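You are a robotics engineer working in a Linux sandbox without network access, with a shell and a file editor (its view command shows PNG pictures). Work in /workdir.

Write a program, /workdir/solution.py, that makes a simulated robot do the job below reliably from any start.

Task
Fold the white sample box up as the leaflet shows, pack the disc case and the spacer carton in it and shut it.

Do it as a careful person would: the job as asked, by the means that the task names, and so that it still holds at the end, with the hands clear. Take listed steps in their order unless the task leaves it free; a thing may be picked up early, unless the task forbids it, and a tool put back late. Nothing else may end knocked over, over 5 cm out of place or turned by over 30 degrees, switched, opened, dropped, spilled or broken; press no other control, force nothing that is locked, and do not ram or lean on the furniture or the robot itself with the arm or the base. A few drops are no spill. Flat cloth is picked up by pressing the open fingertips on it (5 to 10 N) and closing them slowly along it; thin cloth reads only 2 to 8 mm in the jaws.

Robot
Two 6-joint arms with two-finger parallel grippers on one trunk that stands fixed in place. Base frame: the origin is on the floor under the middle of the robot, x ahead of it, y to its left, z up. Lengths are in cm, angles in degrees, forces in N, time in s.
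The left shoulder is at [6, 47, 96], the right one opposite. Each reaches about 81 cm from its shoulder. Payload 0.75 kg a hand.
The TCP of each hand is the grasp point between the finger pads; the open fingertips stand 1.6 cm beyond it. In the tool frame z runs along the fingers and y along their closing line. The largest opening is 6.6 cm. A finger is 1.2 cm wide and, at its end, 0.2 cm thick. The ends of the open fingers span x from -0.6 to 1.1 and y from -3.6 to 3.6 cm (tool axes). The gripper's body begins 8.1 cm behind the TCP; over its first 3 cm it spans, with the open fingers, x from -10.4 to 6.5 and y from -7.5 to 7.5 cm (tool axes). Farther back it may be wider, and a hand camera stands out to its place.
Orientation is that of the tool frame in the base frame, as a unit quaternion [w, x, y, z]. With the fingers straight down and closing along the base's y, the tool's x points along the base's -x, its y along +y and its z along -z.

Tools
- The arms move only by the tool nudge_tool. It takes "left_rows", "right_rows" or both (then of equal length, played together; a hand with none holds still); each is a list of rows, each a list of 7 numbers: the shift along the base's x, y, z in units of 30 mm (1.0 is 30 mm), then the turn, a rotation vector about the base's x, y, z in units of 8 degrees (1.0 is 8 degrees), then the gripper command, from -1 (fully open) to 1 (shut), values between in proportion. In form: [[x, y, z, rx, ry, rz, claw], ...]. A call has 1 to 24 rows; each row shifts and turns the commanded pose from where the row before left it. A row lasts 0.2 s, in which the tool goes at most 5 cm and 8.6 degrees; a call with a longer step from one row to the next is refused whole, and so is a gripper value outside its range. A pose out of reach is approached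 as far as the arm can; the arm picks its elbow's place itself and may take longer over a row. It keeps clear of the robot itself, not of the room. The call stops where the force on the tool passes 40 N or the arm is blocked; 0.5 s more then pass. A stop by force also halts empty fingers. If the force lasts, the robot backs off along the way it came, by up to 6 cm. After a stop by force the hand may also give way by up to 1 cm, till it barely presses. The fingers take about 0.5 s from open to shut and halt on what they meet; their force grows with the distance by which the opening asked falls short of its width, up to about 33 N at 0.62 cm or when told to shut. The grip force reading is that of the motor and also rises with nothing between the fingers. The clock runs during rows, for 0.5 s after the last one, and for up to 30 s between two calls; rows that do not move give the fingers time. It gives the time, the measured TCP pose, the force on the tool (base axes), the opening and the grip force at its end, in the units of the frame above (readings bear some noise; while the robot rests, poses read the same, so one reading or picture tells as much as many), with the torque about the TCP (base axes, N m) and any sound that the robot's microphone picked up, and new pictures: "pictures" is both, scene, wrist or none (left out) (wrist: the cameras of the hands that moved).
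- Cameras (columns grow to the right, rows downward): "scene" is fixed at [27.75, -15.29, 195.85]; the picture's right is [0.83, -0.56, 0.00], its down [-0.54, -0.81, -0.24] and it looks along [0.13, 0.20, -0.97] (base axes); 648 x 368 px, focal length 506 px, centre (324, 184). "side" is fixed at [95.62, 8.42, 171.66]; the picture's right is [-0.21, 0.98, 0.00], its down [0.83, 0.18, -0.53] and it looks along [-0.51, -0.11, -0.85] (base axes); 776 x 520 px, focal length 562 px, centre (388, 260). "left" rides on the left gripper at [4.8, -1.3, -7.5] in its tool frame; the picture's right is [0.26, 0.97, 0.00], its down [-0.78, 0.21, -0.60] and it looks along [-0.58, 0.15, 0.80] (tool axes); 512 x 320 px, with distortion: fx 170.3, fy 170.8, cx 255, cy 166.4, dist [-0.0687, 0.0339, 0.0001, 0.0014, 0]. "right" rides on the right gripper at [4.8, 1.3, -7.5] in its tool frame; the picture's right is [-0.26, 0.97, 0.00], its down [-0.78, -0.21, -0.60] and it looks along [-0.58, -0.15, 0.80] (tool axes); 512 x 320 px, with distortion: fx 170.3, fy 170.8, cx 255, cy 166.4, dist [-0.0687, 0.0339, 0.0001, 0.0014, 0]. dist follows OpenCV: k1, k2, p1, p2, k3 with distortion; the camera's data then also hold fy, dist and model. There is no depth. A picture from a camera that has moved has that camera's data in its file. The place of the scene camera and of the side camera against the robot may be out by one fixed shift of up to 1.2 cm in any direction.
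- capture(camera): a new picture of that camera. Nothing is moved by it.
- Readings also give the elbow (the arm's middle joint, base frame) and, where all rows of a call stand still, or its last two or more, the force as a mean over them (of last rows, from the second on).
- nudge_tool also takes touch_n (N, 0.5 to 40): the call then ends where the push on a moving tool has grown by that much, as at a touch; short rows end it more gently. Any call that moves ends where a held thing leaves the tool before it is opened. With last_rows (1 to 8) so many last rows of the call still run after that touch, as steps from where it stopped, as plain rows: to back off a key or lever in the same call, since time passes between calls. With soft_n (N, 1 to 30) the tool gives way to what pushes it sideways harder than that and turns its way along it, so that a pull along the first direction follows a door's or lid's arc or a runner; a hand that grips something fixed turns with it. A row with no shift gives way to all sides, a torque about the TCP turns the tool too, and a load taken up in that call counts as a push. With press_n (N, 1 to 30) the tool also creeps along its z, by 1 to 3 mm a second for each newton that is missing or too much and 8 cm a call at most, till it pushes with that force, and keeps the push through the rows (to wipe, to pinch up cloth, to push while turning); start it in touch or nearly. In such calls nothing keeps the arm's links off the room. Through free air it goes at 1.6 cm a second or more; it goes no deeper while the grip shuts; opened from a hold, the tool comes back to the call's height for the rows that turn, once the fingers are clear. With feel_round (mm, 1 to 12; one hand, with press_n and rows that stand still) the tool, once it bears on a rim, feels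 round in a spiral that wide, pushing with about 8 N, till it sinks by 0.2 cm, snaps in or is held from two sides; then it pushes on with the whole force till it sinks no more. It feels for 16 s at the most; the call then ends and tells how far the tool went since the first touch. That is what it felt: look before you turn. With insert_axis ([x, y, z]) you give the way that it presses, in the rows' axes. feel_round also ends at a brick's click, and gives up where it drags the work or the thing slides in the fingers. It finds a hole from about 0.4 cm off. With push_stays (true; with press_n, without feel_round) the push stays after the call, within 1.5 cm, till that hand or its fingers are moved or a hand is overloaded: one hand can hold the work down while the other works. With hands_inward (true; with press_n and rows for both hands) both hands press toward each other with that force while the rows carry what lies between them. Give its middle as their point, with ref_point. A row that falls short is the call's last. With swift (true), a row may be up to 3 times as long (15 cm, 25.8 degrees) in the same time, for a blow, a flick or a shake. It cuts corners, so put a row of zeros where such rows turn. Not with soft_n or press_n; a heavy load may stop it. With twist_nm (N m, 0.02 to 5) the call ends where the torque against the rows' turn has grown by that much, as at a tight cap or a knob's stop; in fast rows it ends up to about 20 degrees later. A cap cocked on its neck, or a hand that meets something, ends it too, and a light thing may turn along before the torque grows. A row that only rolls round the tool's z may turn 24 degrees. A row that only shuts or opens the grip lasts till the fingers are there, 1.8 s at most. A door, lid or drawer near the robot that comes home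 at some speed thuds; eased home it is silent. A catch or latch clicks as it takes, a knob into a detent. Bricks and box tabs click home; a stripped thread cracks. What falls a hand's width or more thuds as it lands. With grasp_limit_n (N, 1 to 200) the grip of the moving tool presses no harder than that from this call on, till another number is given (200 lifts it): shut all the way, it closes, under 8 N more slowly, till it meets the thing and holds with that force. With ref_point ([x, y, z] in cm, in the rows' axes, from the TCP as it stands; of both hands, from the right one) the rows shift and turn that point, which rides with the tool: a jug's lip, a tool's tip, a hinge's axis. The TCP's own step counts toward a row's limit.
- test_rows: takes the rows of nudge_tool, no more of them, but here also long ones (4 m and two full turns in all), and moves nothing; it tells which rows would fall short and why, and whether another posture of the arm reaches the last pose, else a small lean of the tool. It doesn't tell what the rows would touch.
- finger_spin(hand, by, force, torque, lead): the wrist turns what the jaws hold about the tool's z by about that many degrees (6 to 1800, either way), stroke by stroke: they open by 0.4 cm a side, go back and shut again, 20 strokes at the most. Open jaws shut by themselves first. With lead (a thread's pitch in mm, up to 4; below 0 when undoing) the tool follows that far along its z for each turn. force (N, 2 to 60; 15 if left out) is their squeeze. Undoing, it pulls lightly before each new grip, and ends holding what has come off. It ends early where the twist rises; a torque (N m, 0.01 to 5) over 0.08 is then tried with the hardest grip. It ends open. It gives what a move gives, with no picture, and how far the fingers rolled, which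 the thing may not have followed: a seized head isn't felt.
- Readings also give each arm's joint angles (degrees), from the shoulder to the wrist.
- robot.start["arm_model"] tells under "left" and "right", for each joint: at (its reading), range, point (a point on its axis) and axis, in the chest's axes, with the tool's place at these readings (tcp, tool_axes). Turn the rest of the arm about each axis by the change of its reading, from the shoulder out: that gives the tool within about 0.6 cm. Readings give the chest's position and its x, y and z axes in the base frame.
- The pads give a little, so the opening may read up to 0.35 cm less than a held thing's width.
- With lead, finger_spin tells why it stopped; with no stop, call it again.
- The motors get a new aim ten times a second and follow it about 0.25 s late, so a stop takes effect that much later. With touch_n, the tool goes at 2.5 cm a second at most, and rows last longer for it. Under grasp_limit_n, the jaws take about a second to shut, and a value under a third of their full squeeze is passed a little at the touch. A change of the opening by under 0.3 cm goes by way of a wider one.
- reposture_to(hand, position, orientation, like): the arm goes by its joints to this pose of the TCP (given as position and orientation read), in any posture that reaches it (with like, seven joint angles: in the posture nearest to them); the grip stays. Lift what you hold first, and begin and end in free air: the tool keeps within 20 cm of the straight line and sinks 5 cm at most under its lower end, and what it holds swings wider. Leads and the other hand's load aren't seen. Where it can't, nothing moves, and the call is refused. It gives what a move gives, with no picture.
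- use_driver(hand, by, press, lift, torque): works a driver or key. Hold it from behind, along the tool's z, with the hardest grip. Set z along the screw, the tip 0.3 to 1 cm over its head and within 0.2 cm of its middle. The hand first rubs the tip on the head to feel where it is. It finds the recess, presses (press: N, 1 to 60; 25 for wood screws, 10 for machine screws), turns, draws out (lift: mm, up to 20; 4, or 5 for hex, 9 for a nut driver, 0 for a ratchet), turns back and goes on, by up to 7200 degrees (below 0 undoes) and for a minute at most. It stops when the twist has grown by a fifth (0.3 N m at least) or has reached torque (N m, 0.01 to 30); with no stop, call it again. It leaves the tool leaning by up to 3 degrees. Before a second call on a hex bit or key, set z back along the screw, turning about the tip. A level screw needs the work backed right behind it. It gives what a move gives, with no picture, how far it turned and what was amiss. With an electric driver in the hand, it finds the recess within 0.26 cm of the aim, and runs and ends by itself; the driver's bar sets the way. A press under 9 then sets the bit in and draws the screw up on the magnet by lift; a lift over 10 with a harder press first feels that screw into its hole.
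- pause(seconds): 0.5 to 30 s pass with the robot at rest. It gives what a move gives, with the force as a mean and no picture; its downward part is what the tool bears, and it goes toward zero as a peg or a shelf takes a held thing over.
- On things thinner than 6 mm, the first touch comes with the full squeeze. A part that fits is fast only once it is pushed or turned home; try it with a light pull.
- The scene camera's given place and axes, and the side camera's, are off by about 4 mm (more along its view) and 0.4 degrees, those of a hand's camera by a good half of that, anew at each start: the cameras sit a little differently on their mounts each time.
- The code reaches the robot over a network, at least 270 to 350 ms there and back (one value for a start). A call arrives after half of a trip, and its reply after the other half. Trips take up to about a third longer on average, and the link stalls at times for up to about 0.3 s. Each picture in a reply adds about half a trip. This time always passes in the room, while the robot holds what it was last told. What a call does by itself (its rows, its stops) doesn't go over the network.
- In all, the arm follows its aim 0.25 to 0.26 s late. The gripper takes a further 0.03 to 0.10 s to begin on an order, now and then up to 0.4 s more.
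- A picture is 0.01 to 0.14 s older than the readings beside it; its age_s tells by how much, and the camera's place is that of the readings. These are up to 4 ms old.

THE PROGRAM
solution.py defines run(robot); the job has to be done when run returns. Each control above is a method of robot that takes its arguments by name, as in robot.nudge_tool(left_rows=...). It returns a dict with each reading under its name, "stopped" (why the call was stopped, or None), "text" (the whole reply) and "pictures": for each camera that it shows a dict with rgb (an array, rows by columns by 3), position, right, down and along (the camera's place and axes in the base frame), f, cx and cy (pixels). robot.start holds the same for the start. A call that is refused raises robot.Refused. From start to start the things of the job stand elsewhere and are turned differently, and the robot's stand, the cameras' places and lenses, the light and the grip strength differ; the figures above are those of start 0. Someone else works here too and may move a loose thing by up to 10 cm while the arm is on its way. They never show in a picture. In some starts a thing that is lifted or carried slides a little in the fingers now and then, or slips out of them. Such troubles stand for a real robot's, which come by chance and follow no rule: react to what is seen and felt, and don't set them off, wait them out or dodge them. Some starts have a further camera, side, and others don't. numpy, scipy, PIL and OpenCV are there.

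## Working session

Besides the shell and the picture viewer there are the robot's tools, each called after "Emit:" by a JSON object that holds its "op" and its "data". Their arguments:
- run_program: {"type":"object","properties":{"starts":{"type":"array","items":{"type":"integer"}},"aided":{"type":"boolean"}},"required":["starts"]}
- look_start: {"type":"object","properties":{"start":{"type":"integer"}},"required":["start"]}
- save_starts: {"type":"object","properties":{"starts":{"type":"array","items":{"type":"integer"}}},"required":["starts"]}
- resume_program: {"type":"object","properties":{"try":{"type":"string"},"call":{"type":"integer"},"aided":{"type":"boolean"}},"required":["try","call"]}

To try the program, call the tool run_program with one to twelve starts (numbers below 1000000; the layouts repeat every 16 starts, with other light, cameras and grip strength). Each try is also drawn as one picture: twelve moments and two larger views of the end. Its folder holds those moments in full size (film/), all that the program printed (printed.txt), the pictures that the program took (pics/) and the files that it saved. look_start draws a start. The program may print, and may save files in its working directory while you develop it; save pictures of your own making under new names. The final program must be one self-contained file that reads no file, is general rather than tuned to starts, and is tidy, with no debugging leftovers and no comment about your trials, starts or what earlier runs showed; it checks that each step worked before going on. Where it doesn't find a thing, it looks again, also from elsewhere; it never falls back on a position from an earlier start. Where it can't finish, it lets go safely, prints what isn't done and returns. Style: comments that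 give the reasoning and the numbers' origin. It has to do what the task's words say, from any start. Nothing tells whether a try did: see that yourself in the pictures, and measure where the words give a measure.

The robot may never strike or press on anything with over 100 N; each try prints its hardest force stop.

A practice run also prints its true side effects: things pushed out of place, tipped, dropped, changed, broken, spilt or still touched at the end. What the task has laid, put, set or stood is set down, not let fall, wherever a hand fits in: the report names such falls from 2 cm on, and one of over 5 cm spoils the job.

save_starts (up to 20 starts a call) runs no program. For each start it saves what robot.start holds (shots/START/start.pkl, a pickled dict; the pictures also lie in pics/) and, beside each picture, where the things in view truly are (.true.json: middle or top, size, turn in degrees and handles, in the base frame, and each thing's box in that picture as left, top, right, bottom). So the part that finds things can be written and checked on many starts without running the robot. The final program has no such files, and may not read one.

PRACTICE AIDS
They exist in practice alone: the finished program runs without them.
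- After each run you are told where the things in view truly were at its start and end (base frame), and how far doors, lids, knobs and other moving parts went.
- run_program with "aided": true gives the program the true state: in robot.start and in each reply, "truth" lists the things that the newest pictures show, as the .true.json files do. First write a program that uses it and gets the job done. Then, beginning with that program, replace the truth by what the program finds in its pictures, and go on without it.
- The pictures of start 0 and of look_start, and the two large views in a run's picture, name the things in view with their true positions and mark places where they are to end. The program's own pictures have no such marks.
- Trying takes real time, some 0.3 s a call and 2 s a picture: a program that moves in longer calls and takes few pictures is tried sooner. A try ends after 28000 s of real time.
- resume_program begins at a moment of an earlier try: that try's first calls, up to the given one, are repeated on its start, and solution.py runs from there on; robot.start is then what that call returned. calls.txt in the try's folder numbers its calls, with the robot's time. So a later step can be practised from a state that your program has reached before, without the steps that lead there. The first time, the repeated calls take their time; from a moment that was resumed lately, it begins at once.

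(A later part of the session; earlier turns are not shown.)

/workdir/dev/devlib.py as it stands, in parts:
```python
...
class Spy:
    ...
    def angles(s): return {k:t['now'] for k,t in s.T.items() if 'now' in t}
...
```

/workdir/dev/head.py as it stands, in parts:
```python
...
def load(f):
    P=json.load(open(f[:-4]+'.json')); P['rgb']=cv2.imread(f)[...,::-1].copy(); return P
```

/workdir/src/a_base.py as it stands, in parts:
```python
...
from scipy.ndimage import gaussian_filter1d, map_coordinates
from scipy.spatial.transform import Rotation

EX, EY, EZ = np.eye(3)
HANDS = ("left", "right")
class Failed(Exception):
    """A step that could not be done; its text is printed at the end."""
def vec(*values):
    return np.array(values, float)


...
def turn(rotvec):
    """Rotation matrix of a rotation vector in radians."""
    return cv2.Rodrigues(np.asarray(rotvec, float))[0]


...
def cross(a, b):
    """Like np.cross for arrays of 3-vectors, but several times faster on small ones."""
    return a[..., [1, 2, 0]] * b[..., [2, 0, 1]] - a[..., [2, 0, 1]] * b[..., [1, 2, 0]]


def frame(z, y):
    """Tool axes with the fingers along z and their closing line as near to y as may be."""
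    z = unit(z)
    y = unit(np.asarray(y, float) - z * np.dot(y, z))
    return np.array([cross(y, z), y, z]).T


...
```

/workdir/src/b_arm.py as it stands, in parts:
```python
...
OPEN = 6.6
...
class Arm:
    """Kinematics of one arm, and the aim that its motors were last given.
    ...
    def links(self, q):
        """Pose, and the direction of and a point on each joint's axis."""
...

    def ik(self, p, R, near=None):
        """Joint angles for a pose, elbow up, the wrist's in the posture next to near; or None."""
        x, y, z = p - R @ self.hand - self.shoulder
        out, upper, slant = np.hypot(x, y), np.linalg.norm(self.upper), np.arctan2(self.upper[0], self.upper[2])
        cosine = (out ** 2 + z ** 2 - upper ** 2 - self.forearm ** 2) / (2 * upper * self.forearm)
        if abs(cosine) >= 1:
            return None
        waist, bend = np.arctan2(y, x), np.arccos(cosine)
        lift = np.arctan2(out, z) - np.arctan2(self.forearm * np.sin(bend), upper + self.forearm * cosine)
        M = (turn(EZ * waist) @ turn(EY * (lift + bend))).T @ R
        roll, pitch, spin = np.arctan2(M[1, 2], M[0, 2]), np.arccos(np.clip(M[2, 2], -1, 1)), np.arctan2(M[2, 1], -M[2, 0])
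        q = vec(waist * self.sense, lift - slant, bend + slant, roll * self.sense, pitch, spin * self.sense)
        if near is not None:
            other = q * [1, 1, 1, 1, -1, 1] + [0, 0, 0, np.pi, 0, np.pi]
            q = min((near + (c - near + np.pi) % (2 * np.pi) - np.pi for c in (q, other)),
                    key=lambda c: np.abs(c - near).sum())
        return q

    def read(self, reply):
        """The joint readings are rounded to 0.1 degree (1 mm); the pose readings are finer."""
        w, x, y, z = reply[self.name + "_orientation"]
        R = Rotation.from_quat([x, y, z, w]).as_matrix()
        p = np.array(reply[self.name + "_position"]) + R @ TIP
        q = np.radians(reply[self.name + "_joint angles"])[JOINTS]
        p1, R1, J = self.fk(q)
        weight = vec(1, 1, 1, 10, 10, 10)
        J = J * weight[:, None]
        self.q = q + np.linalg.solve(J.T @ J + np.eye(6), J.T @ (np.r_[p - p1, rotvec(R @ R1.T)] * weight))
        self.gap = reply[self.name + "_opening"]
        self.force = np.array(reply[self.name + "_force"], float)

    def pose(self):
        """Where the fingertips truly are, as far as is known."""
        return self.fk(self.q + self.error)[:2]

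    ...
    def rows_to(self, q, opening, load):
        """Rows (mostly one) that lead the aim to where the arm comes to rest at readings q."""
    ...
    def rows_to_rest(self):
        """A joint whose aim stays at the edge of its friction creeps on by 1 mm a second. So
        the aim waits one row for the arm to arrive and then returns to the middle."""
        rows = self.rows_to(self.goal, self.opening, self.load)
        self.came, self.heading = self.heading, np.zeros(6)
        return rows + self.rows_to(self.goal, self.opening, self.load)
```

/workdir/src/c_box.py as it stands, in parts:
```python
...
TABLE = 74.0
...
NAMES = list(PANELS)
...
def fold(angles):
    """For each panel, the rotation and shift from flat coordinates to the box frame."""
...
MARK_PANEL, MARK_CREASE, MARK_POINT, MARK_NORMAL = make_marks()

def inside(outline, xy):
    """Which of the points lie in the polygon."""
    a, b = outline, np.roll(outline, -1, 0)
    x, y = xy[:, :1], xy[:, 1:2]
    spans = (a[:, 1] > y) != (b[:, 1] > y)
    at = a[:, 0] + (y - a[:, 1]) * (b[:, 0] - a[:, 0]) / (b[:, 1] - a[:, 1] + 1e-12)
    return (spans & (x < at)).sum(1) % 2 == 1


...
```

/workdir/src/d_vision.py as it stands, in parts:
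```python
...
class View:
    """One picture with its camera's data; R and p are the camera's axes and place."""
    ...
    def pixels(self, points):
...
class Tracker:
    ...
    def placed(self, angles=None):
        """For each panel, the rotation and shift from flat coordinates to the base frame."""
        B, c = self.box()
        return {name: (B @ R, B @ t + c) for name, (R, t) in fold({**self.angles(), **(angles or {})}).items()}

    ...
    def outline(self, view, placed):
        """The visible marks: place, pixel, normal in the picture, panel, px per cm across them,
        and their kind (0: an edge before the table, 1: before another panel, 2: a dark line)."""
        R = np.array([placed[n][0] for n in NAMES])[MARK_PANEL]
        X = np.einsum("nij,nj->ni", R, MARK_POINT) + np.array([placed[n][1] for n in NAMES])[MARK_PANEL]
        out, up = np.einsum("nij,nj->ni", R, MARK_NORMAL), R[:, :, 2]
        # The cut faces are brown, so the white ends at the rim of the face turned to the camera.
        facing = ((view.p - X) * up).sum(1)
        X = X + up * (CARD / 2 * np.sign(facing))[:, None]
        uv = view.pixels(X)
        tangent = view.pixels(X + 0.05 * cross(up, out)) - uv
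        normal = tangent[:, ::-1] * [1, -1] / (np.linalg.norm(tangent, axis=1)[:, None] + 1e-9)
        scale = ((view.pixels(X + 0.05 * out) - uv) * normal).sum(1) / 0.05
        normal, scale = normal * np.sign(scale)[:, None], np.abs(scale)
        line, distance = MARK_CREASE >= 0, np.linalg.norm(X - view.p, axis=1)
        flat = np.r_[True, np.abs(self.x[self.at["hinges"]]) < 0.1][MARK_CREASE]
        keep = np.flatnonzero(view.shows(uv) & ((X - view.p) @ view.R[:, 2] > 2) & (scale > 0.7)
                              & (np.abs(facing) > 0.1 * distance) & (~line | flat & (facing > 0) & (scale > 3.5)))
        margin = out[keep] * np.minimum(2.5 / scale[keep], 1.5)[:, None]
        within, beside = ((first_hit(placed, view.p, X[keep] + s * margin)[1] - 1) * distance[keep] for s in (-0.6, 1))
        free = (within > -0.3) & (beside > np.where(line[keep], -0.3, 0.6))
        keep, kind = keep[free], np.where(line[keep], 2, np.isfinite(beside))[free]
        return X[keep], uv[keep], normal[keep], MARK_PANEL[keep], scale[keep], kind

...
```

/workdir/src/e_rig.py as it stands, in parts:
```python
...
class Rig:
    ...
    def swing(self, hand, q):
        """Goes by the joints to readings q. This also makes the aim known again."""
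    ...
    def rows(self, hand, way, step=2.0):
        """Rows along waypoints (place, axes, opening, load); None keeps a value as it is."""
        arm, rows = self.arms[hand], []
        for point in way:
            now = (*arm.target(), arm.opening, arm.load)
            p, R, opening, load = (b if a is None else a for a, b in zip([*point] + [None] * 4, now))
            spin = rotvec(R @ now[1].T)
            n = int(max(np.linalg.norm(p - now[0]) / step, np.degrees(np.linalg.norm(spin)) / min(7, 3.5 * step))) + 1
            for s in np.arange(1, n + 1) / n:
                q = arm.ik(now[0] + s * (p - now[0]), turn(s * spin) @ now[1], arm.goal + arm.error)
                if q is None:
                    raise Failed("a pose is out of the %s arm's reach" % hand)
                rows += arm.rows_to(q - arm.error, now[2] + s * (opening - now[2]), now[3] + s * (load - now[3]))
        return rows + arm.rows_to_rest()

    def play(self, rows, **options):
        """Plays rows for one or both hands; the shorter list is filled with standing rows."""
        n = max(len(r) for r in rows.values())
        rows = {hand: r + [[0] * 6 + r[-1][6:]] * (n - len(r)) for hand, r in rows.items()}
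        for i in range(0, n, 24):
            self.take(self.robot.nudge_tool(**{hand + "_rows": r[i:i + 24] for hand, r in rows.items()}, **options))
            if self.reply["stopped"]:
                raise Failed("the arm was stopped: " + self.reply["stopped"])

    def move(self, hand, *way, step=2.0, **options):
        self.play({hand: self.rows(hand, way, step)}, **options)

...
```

```bash
cd /workdir; cat dev/devlib.py dev/common.py dev/ratchet.py dev/build.sh dev/last.sh dev/fake.py
```

```text
# ================================================================ development only
import pickle, base64, zlib, time
np.set_printoptions(precision=2,suppress=True,linewidth=220)
TN={'front wall':'front','wall top':'top','inner wall':'inner','back wall':'back','lid flap':'tuck','left lid wing':'left wing','right lid wing':'right wing'}
def short(n):
    n=n.replace('white sample box','box').replace('box ',''); return TN.get(n,n)
class Spy:
    """Wraps the robot: keeps truth, counts calls, logs."""
    def __init__(s,robot):
        s.robot=robot; s.start=robot.start; s.Refused=robot.Refused; s.T={}; s.n=0; s.L=[]; s.rig=None; s.note(robot.start)
    def note(s,r):
        for t in r.get('truth') or []: s.T[short(t['name'])]=t
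    def __getattr__(s,name):
        f=getattr(s.robot,name)
        def g(**kw):
            r=f(**kw); s.n+=1; s.note(r)
            if name!='capture':
                extra=[x for x in r['text'].split('\n') if not x.startswith(('left_','right_','chest','t:','stops so far','right joints','left joints'))]
                if extra: print('   #%d'%s.n,' | '.join(extra)[:260])
                if s.rig: s.L.append(dict(n=s.n,name=name,r={k:v for k,v in r.items() if k not in('pictures','text','truth')},hands=[h for h in HANDS if h+'_rows' in kw or kw.get('hand')==h],
                    arms={h:dict(aim=a.aim,goal=a.goal,heading=a.heading,load=a.load,error=a.error) for h,a in s.rig.arms.items()}))
            return r
        return g
    def dump(s): pickle.dump((s.start.get('arm_model'),s.L),open('log.pkl','wb'))
    def angles(s): return {k:t['now'] for k,t in s.T.items() if 'now' in t}
def fmt(d,lim=0.7): return ' '.join('%s=%.0f'%(''.join(w[0] for w in k.split()).upper() if ' ' in k else k,v) for k,v in d.items() if abs(v)>lim)
def W(g,*p):
    B,c=g.tracker.box(); return c+B@vec(*p)
def inbox(g,p):
    B,c=g.tracker.box(); return (p-c)@B
def rep(g,h,tag=''):
    a=g.arms[h]; B,c=g.tracker.box(); p,R=a.pose(); T=g.robot.T.get('box')
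    print('#%d'%g.robot.n,tag,h[0],'tip',inbox(g,p),'miss',(p-a.target()[0])@B,'F',(a.force@B).round(1),'gap',a.gap,g.reply[h+'_grip_force'],fmt(g.robot.angles()),T and (T['centre'][:2],T['yaw'],T['tilt']))
def truth_angles(g,sd=1.):
    for k,v in g.robot.angles().items():
        if k in HINGES: g.tracker.expect(k,v,sd if abs(v)>.5 else .2)
def truth_box(g):
    T=g.robot.T['box']; g.tracker.x[:4]=[*T['centre'][:2],74,np.radians(T['yaw'])]
def draw(g,view,name):
    im=view.rgb[...,::-1].astype('u1'); im=cv2.resize(im,None,fx=2,fy=2,interpolation=cv2.INTER_CUBIC); uv,found,_=g.tracker.last
    for u,f in zip(uv,found): cv2.circle(im,(int(u[0]*2+1),int(u[1]*2+1)),1,(0,200,0) if f else (0,0,255),-1)
    cv2.imwrite(name+'.jpg',im)
def begin(robot,cls=None):
    spy=Spy(robot); cls=cls or Rig
    if 'STATE' in globals() and robot.start['t']>0:
        d,spy.n,T=dec(pickle.loads(zlib.decompress(base64.b64decode(STATE))),{}); g=cls.__new__(cls); g.__dict__.update(d); g.robot=spy; spy.T={**T,**spy.T}; g.resumed=True
    else: g=cls(spy); g.resumed=False
    spy.rig=g; return g
def save(g,name):
    r=g.robot; d={k:v for k,v in g.__dict__.items() if k!='robot'}; d['reply']={k:v for k,v in d['reply'].items() if k not in('pictures','truth')}
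    open('state_%s.pkl'%name,'wb').write(dumps((d,r.n,r.T))); print('STATE',name,'call',r.n)
def enc(o,memo):
    if type(o).__name__ in('Arm','Tracker','Item') :
        if id(o) not in memo: memo[id(o)]=m={'__cls__':type(o).__name__}; m.update({k:enc(v,memo) for k,v in o.__dict__.items()})
        return memo[id(o)]
    if isinstance(o,dict): return {k:enc(v,memo) for k,v in o.items()}
    if isinstance(o,(list,tuple)): return type(o)(enc(v,memo) for v in o)
    return o
def dec(o,memo):
    if isinstance(o,dict) and '__cls__' in o:
        if id(o) not in memo:
            c=globals()[o['__cls__']]; memo[id(o)]=m=c.__new__(c); m.__dict__.update({k:dec(v,memo) for k,v in o.items() if k!='__cls__'})
        return memo[id(o)]
    if isinstance(o,dict): return {k:dec(v,memo) for k,v in o.items()}
    if isinstance(o,(list,tuple)): return type(o)(dec(v,memo) for v in o)
    return o
def dumps(o): return pickle.dumps(enc(o,{}))
_look=Rig.look
def look(g,camera,*a,**k):
    arm=g.arms.get(camera); p0=arm and inbox(g,arm.pose()[0]); T=g.tracker
    v=_look(g,camera,*a,**k); draw(g,v,'v%03d%s'%(g.robot.n,camera[0]))
    if g.__dict__.get('quiet'): pass
    elif arm: print('   look#%d'%g.robot.n,camera[0],'%.2f %d'%g.fit,'moved',inbox(g,arm.pose()[0])-p0,'mount',T.x[T.at[camera]][:3],'%.2f'%np.trace(T.P[T.at[camera],T.at[camera]])**.5)
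    else: print('   look#%d'%g.robot.n,camera,'%.2f %d'%g.fit,T.x[:3],np.degrees(T.x[3]).round(1))
    return v
Rig.look=look
DOWN=frame([0,0,-1],[0,1,0])
def okq(a,poses):
    q=None; cost=0
    for p,R in poses:
        q1=a.ik(p,R,q)
        if q1 is None or (q1<a.limits[:,0]+.15).any() or (q1>a.limits[:,1]-.15).any() or q1[2]<.45 or abs(q1[4])<.25: return None
        if q is None: q0=q1
        q=q1
    return q0
def park(g,h): g.swing(h,g.arms[h].ik(vec(35,35 if h=='left' else -35,95),DOWN))
def calib(g,h,pts,n=1):
    a=g.arms[h]; rng=np.random.default_rng(0)
    for x,y in pts:
        for i in range(200):
            R=rot(EZ,rng.uniform(-90,90))@DOWN@rot(EY,rng.uniform(5,30)); p=W(g,x,y,rng.uniform(5,9)); q=okq(a,[(p,R)])
            if q is not None: break
        else: continue
        g.swing(h,q); g.move(h,()); g.look(h)
def ratchet(g,h,flap,along,L,press=14,grip=7.5,phi0=-2.0,finals=((33,0),),leans=(0,)):
    a=g.arms[h]; spy=g.robot; A=min(1.2,6.6-.45-L); ang=lambda:spy.angles()[flap]
    def hf():
        par,hinge,out,_=PANELS[flap]; R,t=g.tracker.placed()[par]; o=R@out; return R@hinge+t+cross(o,EZ)*along,o,cross(o,EZ)
    def pose(phi,gap,lift=0):
        H,o,t=hf(); R=rot(t,phi)@rot(o,lean)@frame(-EZ,flip*o); I=H-A*o+EZ*(0.15+lift)
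        y=R[:,1]*flip; low=R[:,0]*0.48*np.sign(-R[2,0]) if abs(lean)>1 else 0*EZ
        return I+y*gap/2-low,R
    def st(tag): return '%s:%.0f(%.1f g%.0f F%.0f)'%(tag,ang(),a.gap,g.reply[h+'_grip_force'],np.linalg.norm(a.force))
    for lean,flip in[(l,f) for l in leans for f in(1,-1)]:
        q=okq(a,[pose(phi0,6.6,6),pose(0,6.6),pose(15,6),pose(33,1)])
        if q is not None: break
    print('==',flap,lean,flip,q)
    g.swing(h,q); g.settle(h); g.look(h)
    for k in range(0 if ang()>55 else 9):
        th=np.radians(ang()); d=A+L*np.cos(th); f0=min(0,phi0+.6*max(0,ang()-1))
        g.settle(h,*pose(f0,6.6,1.5)); g.look(h); g.settle(h,*pose(f0,6.6,.7))
        g.move(h,pose(f0,6.6),(None,None,None,-press*EZ),step=.4)
        out=['f0 %.1f d %.2f'%(f0,d),st('start')]; phi=f0
        if ang()>26: break
        g.move(h,(None,None,d-1.5),pose(f0,(d+6.6)/2),pose(f0,d),(),(),(),grasp_limit_n=grip); out.append(st('shut'))
        if a.gap<d-1.3: phi0-=.7
        elif a.gap<d-.8 and th<.1: phi0+=.6
        else:
            d=min(d,a.gap+.1)
            for ps in(f0+np.array([.5,1,2,4,7,12,17]),(20,23,27)):
                g.move(h,*[pose(f,d*(1-.05*(f/33)**2)) for f in ps]); phi=ps[-1]; out.append(st('%d'%phi))
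                if g.reply[h+'_grip_force']<3: break
        d=a.gap; g.move(h,(*pose(phi,d),None,0*EZ),(*pose(phi,d,.3),d+.5),(*pose(phi,d+1,1),6.6),pose(phi,6.6,1.5),pose(phi0,6.6,1.5)); out.append(st('back')); print('#%d'%spy.n,*out); g.tracker.disturb(.3,1); truth_angles(g)
    out=[]
    for gap in(() if ang()>55 else(5.5,4,3,2,1)): g.move(h,*[(*pose(0,x),x,-10*EZ) for x in(gap+1,gap+.5,gap)],(),grasp_limit_n=8); out.append(st('gap%d'%gap))
    print('#%d'%spy.n,*out); rep(g,h)
    for phi,hold in(() if ang()>55 and a.gap>5 else finals):
        g.move(h,(*pose(0,1.2),1.2,-10*EZ),(*pose(phi,1.2),.7),(),step=1); out=[st('phi%d'%phi)]; 
        if hold: g.take(spy.pause(seconds=hold)); out.append(st('held'))
        g.move(h,(*pose(0,1.2),1.2),(*pose(0,5.5),5.5),step=.5); out.append(st('open'))
        for s in(5,): g.take(spy.pause(seconds=s)); out.append('+%ds %.1f'%(s,ang()))
        print('#%d'%spy.n,*out)
    g.move(h,(None,None,None,0*EZ),pose(0,5.5,7),(None,None,6.6)); rep(g,h,'away'); truth_angles(g); g.tracker.disturb(2,5); g.look('scene'); g.look(h)
    A=3.3
    for top in(145,165,175):
        A=min(4.4,5.8-L*np.cos(np.radians(ang()))); g.settle(h,*pose(10,6.6,6)); g.look(h); g.move(h,pose(10,6.6,.7)); g.move(h,pose(10,6.6),(None,None,None,-10*EZ),step=.4); out=[st('in')]
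        for th in list(range(70,top,15))+[top]:
            c,s=np.cos(np.radians(th)),np.sin(np.radians(th)); r=min(2.2,A*.65); x,z=A+r*c+.15*s,r*s-.15*c-.15; gap=np.hypot(x,z); f=np.degrees(np.arctan2(z,x))
            g.move(h,(*pose(f,gap),gap),(),step=.5); out.append(st('%d'%th))
        g.move(h,(*pose(f,gap),None,0*EZ),pose(f,gap,1.5),pose(f,gap,3),(*pose(10,gap,6),),(None,None,6.6)); print('#%d'%spy.n,*out,st('free')); truth_angles(g); g.tracker.disturb(3,8); g.quiet=0; g.look('scene'); rep(g,h)
    g.take(spy.pause(seconds=30)); rep(g,h); g.look(h)
def attempt(g,h,f,*a,**k):
    try: f(g,h,*a,**k); return True
    except Failed as e:
        print(str(e)[:80]); arm=g.arms[h]; p,R=arm.pose(); g.take(g.robot.nudge_tool(**{h+'_rows':[[0,0,0,0,0,0,-1]]*3+[[0,0,1,0,0,0,-1]]*3})); arm.opening=6.6; g.swing(h,arm.q); g.tracker.disturb(2,5); truth_angles(g); g.look('scene')
def run(robot):
    g=begin(robot); g.quiet=1; spy=g.robot; truth_box(g)
    try:
        for h in HANDS: park(g,h)
        g.look('scene'); h='left'
        calib(g,h,[(0,14),(8,10),(-6,10),(0,25)])
        for i in range(3):
            if attempt(g,h,ratchet,'left wing',0,4.32): break
        
    finally: spy.dump()
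#!/bin/bash
# build.sh [statefile]
cd /workdir; cat src/[a-y]_*.py dev/devlib.py dev/common.py dev/e.py > solution.py
if [ -n "$1" ]; then python -c "
import sys,zlib,base64
print('STATE=%r'%base64.b64encode(zlib.compress(open(sys.argv[1],'rb').read())).decode())" $1 >> solution.py; fi
python -c "import ast;ast.parse(open('solution.py').read())"
#!/bin/bash
cd /workdir; d=$(ls -dt runs/* | head -1); echo $d; cat $d/printed.txt | cut -c1-${1:-220}; ls $d/pics | grep png | tr '\n' ' '
# kinematic dry run of solution.py: python dev/fake.py START [angle]
import sys,json,pickle,os,copy
src=open('/workdir/solution.py').read(); exec(src)
s=int(sys.argv[1]); st=pickle.load(open(f'/workdir/shots/{s%16}/start.pkl','rb')); st['truth']=sum((json.load(open(f'/workdir/shots/{s%16}/pics/000_{c}.true.json'))['things'] for c in st['pictures']),[])
os.makedirs('/tmp/fake',exist_ok=True); os.chdir('/tmp/fake')
class Fake:
    class Refused(Exception): pass
    def __init__(s):
        s.start=st; s.r={k:v for k,v in st.items() if k not in('pictures','truth')}; s.a={h:Arm(h,st) for h in HANDS}; s.c={h:s.a[h].fk(s.a[h].q)[:2] for h in HANDS}; s.q={h:s.a[h].q for h in HANDS}
    def set(s,h,near=None):
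        a=s.a[h]; p,R=s.c[h]; q=a.ik(p,R,s.q[h] if near is None else near)
        if q is None or (q<a.limits[:,0]).any() or (q>a.limits[:,1]).any(): print('FAKE: out of reach',h,q); return
        s.q[h]=q; q=q-a.slack(q)[0]; p,R,_=a.fk(q); x,y,z,w=Rotation.from_matrix(R).as_quat()
        s.r.update({h+'_position':p-R@TIP,h+'_orientation':[w,x,y,z],h+'_joint angles':np.insert(np.degrees(q),2,0)})
    def out(s,**k):
        s.r['t']+=1
        for t in st['truth']:
            if 'now' in t and len(sys.argv)>2: t['now']=float(sys.argv[2])
        return dict(s.r,stopped=None,text='t:',truth=st['truth'],**{'pictures':{},**k})
    def nudge_tool(s,**k):
        for h in HANDS:
            for row in k.get(h+'_rows',[]):
                assert len(k[h+'_rows'])<=24 and np.linalg.norm(row[:3])<=5/3 and np.linalg.norm(row[3:6])<=8.6/8
                p,R=s.c[h]; R1=turn(np.radians(row[3:6])*8)@R; s.c[h]=p-R@TIP+3*np.array(row[:3])+R1@TIP,R1; s.set(h); s.r[h+'_opening']=3.3*(1-row[6])
        return s.out()
    def reposture_to(s,hand,position,orientation,like):
        R=Rotation.from_quat(np.roll(orientation,-1)).as_matrix(); s.c[hand]=np.array(position)+R@TIP,R; s.set(hand,np.radians(like)[JOINTS]); return s.out()
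    def pause(s,seconds): return s.out()
    def capture(s,camera): return s.out(pictures={camera:st['pictures'][camera]})
Tracker.update=lambda s,v:(setattr(s,'last',([],[],0)),s.aim(v),(1.,100))[2]
Tracker.find_fingers=lambda s,v:None
run(Fake())
```

```bash
cd /workdir; cat dev/geom.py; python - <<'E'
import json,pickle
d=json.load(open('shots/13/pics/000_scene.true.json'))
for t in d['things']: print({k:v for k,v in t.items() if k not in('box',)})
print([k for k in d])
st=pickle.load(open('shots/13/start.pkl','rb')); print(st.keys()); print(st['text'][:1500])
for s in range(16):
    st=pickle.load(open(f'shots/{s}/start.pkl','rb')); T={}
    for c in st['pictures']:
        for t in json.load(open(f'shots/{s}/pics/000_{c}.true.json'))['things']: T[t['name']]=t
    print(s,list(st['pictures'])[2:],[ (k[:6],[round(x,1) for x in t['centre'][:2]],round(t['yaw'])) for k,t in T.items() if 'centre' in t and 'yaw' in t and 'now' not in t], st['chest position'])
E
```

```text
import json,os,numpy as np,collections
acc=collections.defaultdict(list)
for i in range(16):
    T={}
    for c in ['scene','side','left','right']:
        p=f'shots/{i}/pics/000_{c}.true.json'
        if os.path.exists(p):
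            for t in json.load(open(p))['things']: T[t['name']]=t
    b=T['white sample box']; c=np.array(b['centre'])
    # yaw from long baselines
    A=T.get('white sample box lid') or T['white sample box back wall']; B=T['white sample box front wall']
    d=np.array(A['centre'])-np.array(B['centre']); yaw=np.arctan2(d[1],d[0])-np.pi/2
    R=np.array([[np.cos(yaw),-np.sin(yaw),0],[np.sin(yaw),np.cos(yaw),0],[0,0,1]])
    for n,t in T.items():
        if not n.startswith('white'): continue
        for k in ['centre','pivot','top']:
            if k in t: acc[n,k].append((np.array(t[k])-c)@R)
        if 'handles' in t:
            for j,h in enumerate(t['handles']): acc[n,'h%d'%j].append((np.array(h)-c)@R)
        if 'axis' in t: acc[n,'axis'].append(np.array(t['axis'])@R); acc[n,'so'].append(t['shut_open'])
for k in sorted(acc): print(k,len(acc[k]),np.mean(acc[k],0).round(2),np.std(acc[k],0).round(2))
{'name': 'white sample box', 'centre': [47.1, 4.7, 74.1], 'size': [18.3, 18.3, 0.3], 'yaw': 3.0, 'tilt': 0, 'foot_top_z': [74.0, 74.3]}
{'name': 'disc case', 'centre': [39.6, -33.0, 75.1], 'size': [12.8, 5.4, 2.3], 'yaw': -32.0, 'tilt': 0, 'foot_top_z': [74.0, 76.3]}
{'name': 'white sample box inside', 'top': [47.1, 4.9, 74.3], 'size': [15.6, 14.6], 'yaw': 3.0}
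{'name': 'spacer carton', 'centre': [52.2, -33.0, 75.1], 'size': [11.5, 5.0, 2.2], 'yaw': 98.0, 'tilt': 0, 'foot_top_z': [74.0, 76.2]}
{'name': 'white sample box left side', 'centre': [35.4, 4.2, 74.1], 'moves': 'turns', 'axis': [-0.05, 1.0, 0.0], 'pivot': [38.0, 4.3, 74.1], 'now': 0.0, 'shut_open': [90.0, 0.0]}
{'name': 'white sample box left back ear', 'centre': [34.9, 15.8, 74.1], 'handles': [[35.8, 18.1, 74.1]], 'moves': 'turns', 'axis': [1.0, 0.05, 0.0], 'pivot': [35.0, 13.0, 74.1], 'now': 0.0, 'shut_open': [90.0, 0.0]}
{'name': 'white sample box left front ear', 'centre': [36.0, -7.6, 74.1], 'handles': [[37.1, -9.8, 74.1]], 'moves': 'turns', 'axis': [-1.0, -0.05, 0.0], 'pivot': [35.8, -4.6, 74.1], 'now': -0.0, 'shut_open': [90.0, 0.0]}
{'name': 'white sample box back wall', 'centre': [46.6, 16.4, 74.1], 'moves': 'turns', 'axis': [1.0, 0.05, 0.0], 'pivot': [46.7, 13.9, 74.1], 'now': -0.0, 'shut_open': [90.0, 0.0]}
{'name': 'white sample box front wall', 'centre': [47.7, -7.0, 74.1], 'moves': 'turns', 'axis': [-1.0, -0.05, 0.0], 'pivot': [47.5, -4.5, 74.1], 'now': -0.0, 'shut_open': [90.0, 0.0]}
{'name': 'white sample box inner wall', 'centre': [47.9, -12.7, 74.1], 'handles': [[48.0, -14.5, 74.1]], 'moves': 'turns', 'axis': [-1.0, -0.05, 0.0], 'pivot': [47.8, -10.2, 74.1], 'now': -0.0, 'shut_open': [90.0, 0.0]}
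{'name': 'white sample box wall top', 'centre': [47.8, -9.9, 74.1], 'moves': 'turns', 'axis': [-1.0, -0.05, 0.0], 'pivot': [47.8, -9.5, 74.1], 'now': -0.0, 'shut_open': [90.0, 0.0]}
{'name': 'white sample box left lid wing', 'centre': [35.4, 27.5, 74.1], 'handles': [[33.8, 28.6, 74.1]], 'moves': 'turns', 'axis': [-0.05, 1.0, 0.0], 'pivot': [37.4, 27.2, 74.1], 'now': 0.0, 'shut_open': [90.0, 0.0]}
{'name': 'white sample box right side', 'centre': [58.8, 5.2, 74.1], 'moves': 'turns', 'axis': [0.05, -1.0, 0.0], 'pivot': [56.3, 5.1, 74.1], 'now': 0.0, 'shut_open': [90.0, 0.0]}
{'name': 'white sample box lid', 'centre': [46.1, 27.6, 74.1], 'moves': 'turns', 'axis': [1.0, 0.05, 0.0], 'pivot': [46.5, 18.9, 74.1], 'now': 0.0, 'shut_open': [90.0, 0.0]}
{'name': 'white sample box right back ear', 'centre': [58.3, 16.9, 74.1], 'handles': [[57.8, 19.1, 74.1]], 'moves': 'turns', 'axis': [1.0, 0.05, 0.0], 'pivot': [58.5, 14.0, 74.1], 'now': 0.0, 'shut_open': [90.0, 0.0]}
{'name': 'white sample box right front ear', 'centre': [59.3, -6.5, 74.1], 'handles': [[59.0, -8.8, 74.1]], 'moves': 'turns', 'axis': [-1.0, -0.05, 0.0], 'pivot': [59.3, -3.6, 74.1], 'now': -0.0, 'shut_open': [90.0, 0.0]}
['time_s', 'things']
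dict_keys(['stopped', 'text', 't', 'left_position', 'left_orientation', 'left_force', 'left_moment', 'left_opening', 'left_grip_force', 'left_joint angles', 'left_elbow', 'right_position', 'right_orientation', 'right_force', 'right_moment', 'right_opening', 'right_grip_force', 'right_joint angles', 'right_elbow', 'chest position', 'chest axes', 'pictures', 'arm_model'])
t: 0.0
left_position: [34.87, 4.82, 100.38]
left_orientation: [-0.005, 0.003, 1.0, 0.007]
left_force: [-0.4, 0.2, -0.2]
left_moment: [-0.01, -0.04, 0.01]
left_opening: 6.6
left_grip_force: 0.0
left_joint angles: [55.6, 33.6, 0.0, 51.3, 0.1, 96.1, 55.3]
left_elbow: [18.19, 29.19, 117.69]
right_position: [35.86, -21.25, 102.88]
right_orientation: [-0.005, -0.002, 1.0, -0.003]
right_force: [-0.5, 0.7, -0.1]
right_moment: [0.03, 0.01, -0.01]
right_opening: 6.6
right_grip_force: 0.0
right_joint angles: [40.7, 7.4, 0.0, 86.7, 0.1, 86.7, 40.5]
right_elbow: [13.39, -40.6, 125.0]
chest position: [0.01, 0.02, 96.01]
chest axes: [[1.0, 0.0, 0.0], [0.0, 1.0, 0.0], [0.0, 0.0, 1.0]]
0 ['left', 'side'] [('white ', [33.7, 9.0], 36), ('disc c', [61.1, -11.1], -116), ('spacer', [65.5, 12.3], -20), ('leafle', [51.7, 46.5], -38)] [0.0, 0.02, 96.0]
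1 ['left', 'side'] [('white ', [37.0, 10.0], 51), ('disc c', [58.3, -10.4], 51), ('spacer', [68.9, -15.9], 115)] [0.01, -0.02, 96.0]
2 ['left', 'side'] [('white ', [38.5, 22.9], 52), ('disc c', [60.9, -16.0], -143), ('spacer', [50.0, -6.8], -16), ('leafle', [61.9, 37.4], -58)] [-0.0, -0.0, 96.0]
3 ['left', 'side'] [('white ', [39.3, 9.7], 65), ('disc c', [58.9, -6.5], -101), ('spacer', [66.6, 15.8], -91), ('leafle', [42.1, 51.7], -33)] [0.01, -0.01, 95.99]
4 ['left', 'side'] [('white ', [34.3, 11.7], 44), ('disc c', [64.8, 14.3], -39), ('spacer', [52.7, -9.4], 98), ('leafle', [47.5, 41.8], -54)] [-0.0, 0.01, 96.03]
5 ['left', 'side'] [('white ', [38.2, -2.6], -1), ('disc c', [33.4, -30.8], -81), ('spacer', [51.9, -30.3], -156)] [-0.0, -0.0, 96.0]
6 ['left', 'side'] [('white ', [32.9, 11.7], 30), ('disc c', [50.7, -14.5], 130), ('spacer', [61.1, -4.0], 173)] [-0.0, -0.02, 96.0]
7 ['left', 'side'] [('white ', [37.6, 20.0], 59), ('disc c', [53.0, -5.6], -59), ('spacer', [61.5, 8.3], 128), ('leafle', [50.7, 47.8], -47)] [-0.0, -0.01, 95.98]
8 ['left', 'side'] [('white ', [49.0, 3.7], 5), ('disc c', [37.5, -34.0], 33), ('spacer', [51.9, -29.3], 118)] [0.0, 0.01, 96.0]
9 ['left', 'side'] [('white ', [39.9, 0.0], -7), ('disc c', [37.9, -31.0], -148), ('spacer', [52.0, -32.1], -54)] [-0.01, 0.02, 96.02]
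10 ['left', 'side'] [('white ', [38.2, 12.2], 64), ('disc c', [54.4, -17.8], 141), ('spacer', [65.3, -11.7], -88)] [0.01, -0.02, 96.0]
11 ['left', 'side'] [('white ', [42.6, 0.6], -14), ('disc c', [35.1, -26.1], -91), ('spacer', [53.4, -31.3], 77)] [0.0, 0.01, 95.99]
12 ['left', 'side'] [('white ', [34.5, 3.1], -12), ('disc c', [27.3, -31.9], -112), ('spacer', [40.0, -34.6], 139)] [0.01, -0.01, 96.0]
13 ['left', 'side'] [('white ', [47.1, 4.7], 3), ('disc c', [39.6, -33.0], -32), ('spacer', [52.2, -33.0], 98)] [0.01, 0.02, 96.01]
14 ['left', 'side'] [('white ', [41.3, 2.4], 34), ('disc c', [25.4, -27.9], -103), ('spacer', [41.2, -35.6], -22)] [-0.0, -0.02, 96.0]
15 ['left', 'side'] [('white ', [30.5, 13.5], 59), ('disc c', [48.2, -5.1], -160), ('spacer', [58.5, -9.1], -130), ('leafle', [54.9, 40.6], -53)] [-0.01, 0.0, 96.0]
```

View /workdir/start0/pics/000_side.png

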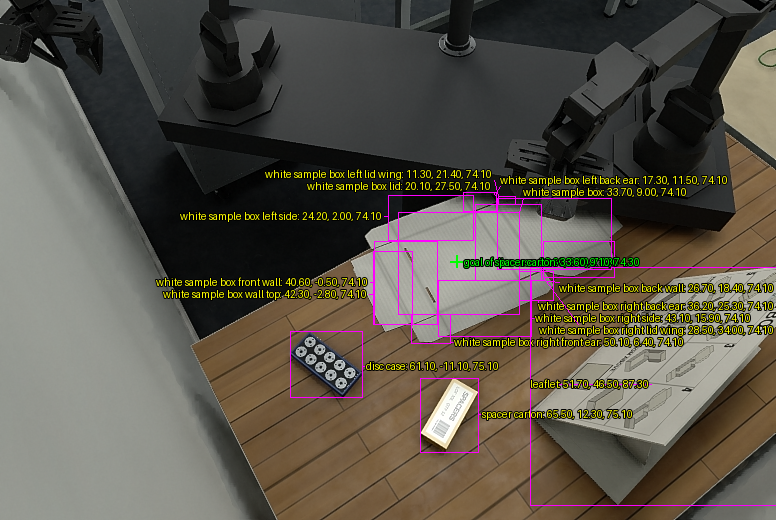

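```bash
cd /workdir; cat > dev/head.py <<'E'
import glob,pickle,json,sys
for f in sorted(glob.glob('/workdir/src/[a-y]_*.py')): exec(compile(open(f).read(),f,'exec'))
np.set_printoptions(precision=2,suppress=True,linewidth=200)
def start(s): return pickle.load(open(f'/workdir/shots/{s}/start.pkl','rb'))
def truth(s):
    T={}
    for c in start(s)['pictures']:
        for t in json.load(open(f'/workdir/shots/{s}/pics/000_{c}.true.json'))['things']: T[t['name']]=t
    return T
E
cat > dev/t7.py <<'E'
exec(open('/workdir/dev/head.py').read())
BODY=np.array([(0,4.8,-11.8,2.8),(0,-4.8,-11.8,2.8),(0,0,-12.5,3.2),(-8,0,-12.7,3.0),(-4,0,-14,3),(4,0,-10.8,2.7),(0,0,-17,3.5),(0,0,-22,4),(0,4.3,-6,1.6),(0,-4.3,-6,1.6),(0,3.8,-2,1),(0,-3.8,-2,1)])
out=[]
for s,c,h in[(7,'scene','right'),(9,'scene','right'),(13,'side','left'),(0,'side','left'),(5,'side','right'),(14,'scene','right'),(8,'side','right'),(9,'side','right')]:
    st=start(s); v=View(c,st['pictures'][c]); a=Arm(h,st); p,R,ax,pts=a.links(a.q); X=p+BODY[:,:3]@R.T; uv=v.pixels(X); m=uv.mean(0)
    k=4; M=np.array([[k,0,160-k*m[0]],[0,k,200-k*m[1]]]); im=cv2.warpAffine(((v.rgb/255)**.5*255).astype('u1')[...,::-1],M,(320,400),flags=cv2.INTER_CUBIC)
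    for u,x,r in zip(uv,X,BODY[:,3]): cv2.circle(im,tuple(int(t) for t in M@np.r_[u,1]),int(k*r*v.focal[0]/((x-v.p)@v.R[:,2])),(0,0,255),1)
    out.append(im)
cv2.imwrite('/workdir/dev/a.png',np.vstack([np.hstack(out[:4]),np.hstack(out[4:])])); print(a.upper,a.forearm,a.hand)
E
python dev/t7.py
```

```text
[ 5.95 -0.   30.  ] 29.9979882658821 [ 0.37  0.   21.57]
```

View /workdir/dev/a.png

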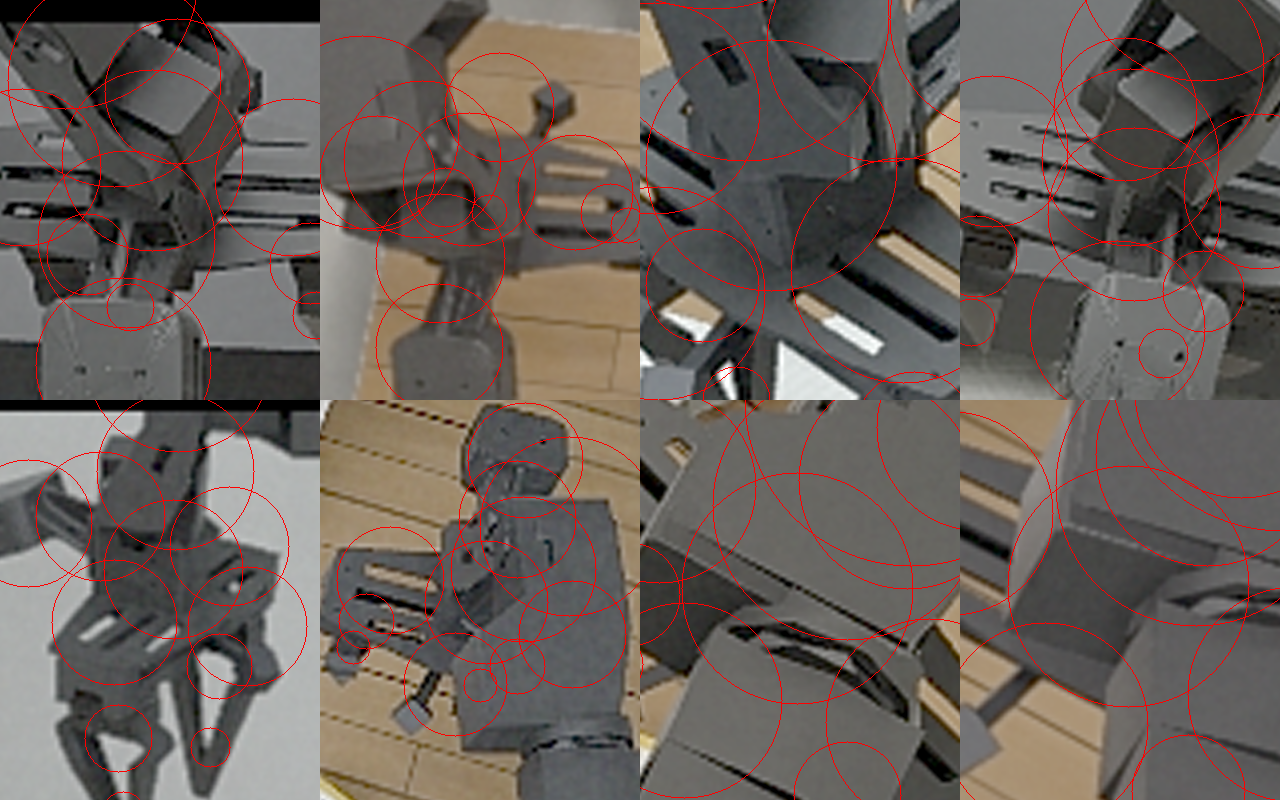

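```bash
cd /workdir; python - <<'E'
import re
s=open('src/b_arm.py').read()
a=s.index('    def ik(self'); b=s.index('    def read(self')
s=s[:a]+'''    def ik(self, p, R):
        """Joint angles for one pose or an array of them, elbow up and wrist pitched forward.

        Also the elbow's place, and by how much the arm could reach farther (below 0: too far).
        """
        x, y, z = np.moveaxis(p - R @ self.hand - self.shoulder, -1, 0)
        out, upper, slant = np.hypot(x, y), np.linalg.norm(self.upper), np.arctan2(self.upper[0], self.upper[2])
        cosine = np.clip((out ** 2 + z ** 2 - upper ** 2 - self.forearm ** 2) / (2 * upper * self.forearm), -1, 1)
        waist, bend = np.arctan2(y, x), np.arccos(cosine)
        lift = np.arctan2(out, z) - np.arctan2(self.forearm * np.sin(bend), upper + self.forearm * cosine)

        def heading(pitch):
            return np.stack([np.cos(waist) * np.sin(pitch), np.sin(waist) * np.sin(pitch), np.cos(pitch)], -1)

        ahead, under = heading(lift + bend), heading(lift + bend + np.pi / 2)
        M = np.stack([under, cross(ahead, under), ahead], -2) @ R
        roll, spin = np.arctan2(M[..., 1, 2], M[..., 0, 2]), np.arctan2(M[..., 2, 1], -M[..., 2, 0])
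        q = np.stack([waist * self.sense, lift - slant, bend + slant, roll * self.sense,
                      np.arccos(np.clip(M[..., 2, 2], -1, 1)), spin * self.sense], -1)
        return q, self.shoulder + upper * heading(lift), upper + self.forearm - np.hypot(out, z)

'''+s[b:]
open('src/b_arm.py','w').write(s)
s=open('src/e_rig.py').read()
s=s.replace('''                q = arm.ik(now[0] + s * (p - now[0]), turn(s * spin) @ now[1], arm.goal + arm.error)
                if q is None:
''','''                q, _, spare = arm.ik(now[0] + s * (p - now[0]), turn(s * spin) @ now[1])
                q = arm.goal + (q - arm.error - arm.goal + np.pi) % (2 * np.pi) - np.pi
                if spare < 0:
''').replace("rows += arm.rows_to(q - arm.error, now[2]","rows += arm.rows_to(q, now[2]")
s=s.replace('''            if self.reply["stopped"]:
                raise Failed("the arm was stopped: " + self.reply["stopped"])''','''            if self.reply["stopped"]:
                for hand in rows:
                    self.arms[hand].aim = None
                raise Failed("the arm was stopped: " + self.reply["stopped"])''')
open('src/e_rig.py','w').write(s)
E
cat > src/f_plan.py <<'E'

# ---------------------------------------------------------------- planning

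# The gripper as balls: centre (tool axes, from the point between the fingertips) and radius.
BODY = np.array([(0, 4.9, -12, 2.8), (0, -4.9, -12, 2.8), (0, 0, -12.5, 3.2), (-8.3, 0, -12.9, 3.2),
                 (-4, 0, -14, 3), (4.4, 0, -9.8, 2.3), (0, 0, -17, 3.5), (0, 0, -22, 4)])
FINGERS = np.array([(0, s * 0.6 * r, z, r) for s in (1, -1) for z, r in ((-0.7, 0.6), (-3, 1.2), (-6.5, 1.9))])
RADII = np.r_[FINGERS[:, 3], BODY[:, 3], 3.5, 3.5, 3.5, 4.5]      # the last four: forearm and elbow
IS_BODY = slice(len(FINGERS), len(FINGERS) + len(BODY))
DOWN = frame(-EZ, EY)


def hand_balls(p, R, gap):
    """Centres of the balls of fingers and gripper, for one pose or an array of them."""
    apart = np.r_[np.sign(FINGERS[:, 1]), np.zeros(len(BODY))][:, None] * EY / 2
    local = np.vstack([FINGERS, BODY])[:, :3] + apart * np.asarray(gap)[..., None, None]
    return p[..., None, :] + local @ np.swapaxes(R, -1, -2)


def arm_balls(hand, elbow):
    wrist = hand[..., -1:, :]
    return np.concatenate([hand, wrist + (elbow[..., None, :] - wrist) * vec(0.25, 0.5, 0.75, 1)[:, None]], -2)


def between(a, b):
    """The least clearance between two arms, each given as the centres of its balls."""
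    distance = np.linalg.norm(a[..., :, None, :] - b[..., None, :, :], axis=-1)
    return (distance - RADII[:, None] - RADII).min((-1, -2))


class Solid:
    """A convex obstacle, as the planes (normal, offset) that bound it in its own frame."""

    def __init__(self, planes, centre=np.zeros(3), axes=np.eye(3)):
        planes = np.array(planes, float)
        planes /= np.linalg.norm(planes[:, :3], axis=1)[:, None]
        self.normals = planes[:, :3] @ axes.T
        self.offsets = planes[:, 3] + self.normals @ centre

    @classmethod
    def block(cls, size, centre, axes=np.eye(3)):
        return cls([(*(s * e), half) for e, half in zip(np.eye(3), vec(*size) / 2) for s in (1, -1)], centre, axes)

    def distance(self, points):
        return (points @ self.normals.T - self.offsets).max(-1)


PLATFORM = Solid.block((60, 140, 9), vec(-10, 0, 87.5))     # the robot's own, which carries the arms


class Role:
    """The ways in which one hand could do its part of a step.

    Each way is a cost, its settings, and the poses (place, axes, opening) that it passes in the
    box frame. Ways on which the gripper would meet the table or a standing panel are dropped.
    """

    def __init__(self, ways, angles):
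        p, R, gap = (np.array([[pose[i] for pose in poses] for _, _, poses in ways]) for i in range(3))
        balls, walls = hand_balls(p, R, gap), standing(angles)[::2]
        body, radii = balls[:, :, IS_BODY], RADII[IS_BODY]
        keep = np.flatnonzero((body[..., 2] - radii).min((1, 2)) > 0.6)
        keep = [i for i in keep if not len(walls) or (cdist(body[i].reshape(-1, 3), walls).min(1)
                                                      .reshape(-1, len(radii)) > radii + 0.3).all()]
        self.p, self.R, self.balls = p[keep], R[keep], balls[keep]
        self.cost = np.array([ways[i][0] for i in keep], float)
        self.settings = [ways[i][1] for i in keep]


class Planner(Rig):
    """Chooses hands and postures, and takes the hands there without meeting anything."""

    def __init__(self, robot):
        super().__init__(robot)
        self.solids = {"platform": PLATFORM}

    def clearance(self, balls, radii=RADII, ignore=()):
        return np.min([(solid.distance(balls) - radii).min(-1) for name, solid in self.solids.items() if name not in ignore], 0)

    def options(self, hand, role, box, least, ignore):
        """The ways that this hand can take with the box at that place: index, cost and balls."""
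        arm, (B, c) = self.arms[hand], box
        q, elbow, reach = arm.ik(role.p @ B.T + c, B @ role.R)
        q = q - arm.error
        low = np.maximum(arm.limits[:, 0] + 0.12, [-9, -9, -9, -9, 0.3, -9])    # a straight wrist is singular
        # What is to spare, in cm; a radian at a joint counts as 12.
        spare = np.minimum(reach - 0.7, 12 * np.minimum(q - low, arm.limits[:, 1] - 0.12 - q).min(-1)).min(-1)
        index = np.flatnonzero((spare > least) & (np.abs(np.diff(q, axis=1)).max((1, 2), initial=0) < 2))
        balls = arm_balls(role.balls[index] @ B.T + c, elbow[index])
        spare = np.minimum(spare[index], self.clearance(balls, ignore=ignore).min(-1, initial=99) - 0.8)
        cost = role.cost[index] + 3 * np.exp(-spare / 2) + 0.2 * np.abs(q[index, :, 3]).mean(1)
        order = [i for i in np.argsort(cost) if spare[i] > least]
        return index[order], cost[order], balls[order]

    def plan(self, roles, box=None, least=0.0, ignore=()):
        """The cheapest (hand, settings) for each of one or two roles, or None. The second of two
        hands keeps still at its last pose while the first one works."""
        box, found = box or self.tracker.box(), []
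        for hands in (HANDS, HANDS[::-1]):
            index, cost, balls = self.options(hands[0], roles[0], box, least, ignore)
            if len(index) and len(roles) == 1:
                found.append((cost[0], [(hands[0], roles[0].settings[index[0]])]))
            elif len(index):
                index2, cost2, balls2 = self.options(hands[1], roles[1], box, least, ignore)
                for i in range(min(len(index), 12) if len(index2) else 0):
                    apart = between(balls[i, None, ::2], balls2[:60, -1:]).min(1)
                    total = np.where(apart > 2, cost[i] + cost2[:60] + 3 * np.exp(1 - apart / 2), np.inf)
                    j = total.argmin()
                    if total[j] < np.inf:
                        found.append((total[j], [(hands[0], roles[0].settings[index[i]]), (hands[1], roles[1].settings[index2[j]])]))
        return min(found, key=lambda f: f[0])[1] if found else None

    def world(self, p=None, R=None, opening=None, load=None):
        """A waypoint given in the box frame, in the base frame."""
        B, c = self.tracker.box()
        return (None if p is None else c + B @ p, None if R is None else B @ R, opening, None if load is None else B @ load)

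    def local(self, hand):
        B, c = self.tracker.box()
        p, R = self.arms[hand].pose()
        return (p - c) @ B, B.T @ R

    def go(self, hand, *way, **options):
        self.move(hand, *(self.world(*point) for point in way), **options)

    def balls(self, hand, q):
        arm = self.arms[hand]
        p, R, _, points = arm.links(q + arm.error)
        return arm_balls(hand_balls(p, R, arm.gap), points[2])

    def travel(self, hand, p, R, opening=None, margin=0.0):
        """Goes to a pose by the joints, with shoulder and elbow drawn up as far as is needed to
        pass everything. margin is room for what the hand holds."""
        arm, other = self.arms[hand], HANDS[hand == "left"]
        goal, _, reach = arm.ik(p, R)
        if reach < 0:
            raise Failed("a pose is out of the %s arm's reach" % hand)
        goal, first = goal - arm.error, arm.q if arm.aim is None else arm.goal
        B, c = self.tracker.box()
        walls, partner = standing(self.tracker.angles()) @ B.T + c, self.balls(other, self.arms[other].q)
        radii, routes = RADII + margin * (np.arange(len(RADII)) < len(FINGERS)), []
        for lift, tuck in ((0, 0), (0.12, 0), (0.25, 0), (0.45, 0.2), (0.7, 0.4), (0.5, 0.7), (1, 0.8), (1.2, 0.4)):
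            bump = vec(0, -lift, tuck, 0, 0, 0)
            corners = [first, first + bump, goal + bump, goal]
            route = np.vstack([np.linspace(a, b, int(np.abs(b - a).max() / 0.09) + 2)[1:]
                               for a, b in zip(corners, corners[1:]) if np.abs(b - a).max() > 0] or [goal])
            balls = np.array([self.balls(hand, q) for q in [first, *route]])
            room = np.min([self.clearance(balls, radii), between(balls, partner) - 1, (balls[..., 2] - radii).min(1) - TABLE - 1.5,
                           [(cdist(b, walls).min(1, initial=99) - radii).min() for b in balls]], 0)
            legal = (route > arm.limits[:, 0]).all() and (route < arm.limits[:, 1]).all()
            lack = max(0, min(room[0] - 0.2, room[-1] - 0.2, 2.5) - room.min())
            routes.append((lack + 9 * (not legal), len(routes), route))
            if legal and not lack:
                break
        if arm.aim is None:
            self.swing(hand, arm.q)
        opening = arm.opening if opening is None else opening
        rows = [row for q in min(routes)[2] for row in arm.rows_to(q, opening, np.zeros(3))]
        self.play({hand: rows + arm.rows_to_rest()})

    def park(self, *hands):
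        """High beside its own shoulder, a hand is out of the cameras' and the other hand's way."""
        for hand in hands:
            arm = self.arms[hand]
            p = arm.shoulder + vec(21, -8 * np.sign(arm.shoulder[1]), 9)
            if np.linalg.norm(arm.pose()[0] - p) > 3:
                self.travel(hand, p, DOWN, OPEN)
E
python - <<'E'
s=open('/workdir/src/a_base.py').read()
s=s.replace("from scipy.spatial.transform","from scipy.spatial.distance import cdist\nfrom scipy.spatial.transform")
open('/workdir/src/a_base.py','w').write(s)
s=open('/workdir/src/c_box.py').read()
s=s.replace('''def inside(outline, xy):''','''def marks(placed):
    """Where the marks are when the panels are so placed, and the axes of each mark's panel."""
    R, t = (np.array([placed[name][i] for name in NAMES])[MARK_PANEL] for i in (0, 1))
    return np.einsum("nij,nj->ni", R, MARK_POINT) + t, R


def standing(angles):
    """Points on the edges that stand clear of the table, in the box frame."""
    points = marks(fold(angles))[0]
    return points[points[:, 2] > 1]


def inside(outline, xy):''')
open('/workdir/src/c_box.py','w').write(s)
s=open('/workdir/src/d_vision.py').read()
s=s.replace('''        R = np.array([placed[n][0] for n in NAMES])[MARK_PANEL]
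        X = np.einsum("nij,nj->ni", R, MARK_POINT) + np.array([placed[n][1] for n in NAMES])[MARK_PANEL]
''','''        X, R = marks(placed)
''')
open('/workdir/src/d_vision.py','w').write(s)
E
grep -n "ik(" -r src dev/devlib.py dev/common.py dev/fake.py
```

```text
src/e_rig.py:38:                q, _, spare = arm.ik(now[0] + s * (p - now[0]), turn(s * spin) @ now[1])
src/b_arm.py:54:    def ik(self, p, R):
src/f_plan.py:83:        q, elbow, reach = arm.ik(role.p @ B.T + c, B @ role.R)
src/f_plan.py:135:        goal, _, reach = arm.ik(p, R)
dev/common.py:5:        q1=a.ik(p,R,q)
dev/common.py:10:def park(g,h): g.swing(h,g.arms[h].ik(vec(35,35 if h=='left' else -35,95),DOWN))
dev/fake.py:11:        a=s.a[h]; p,R=s.c[h]; q=a.ik(p,R,s.q[h] if near is None else near)
```

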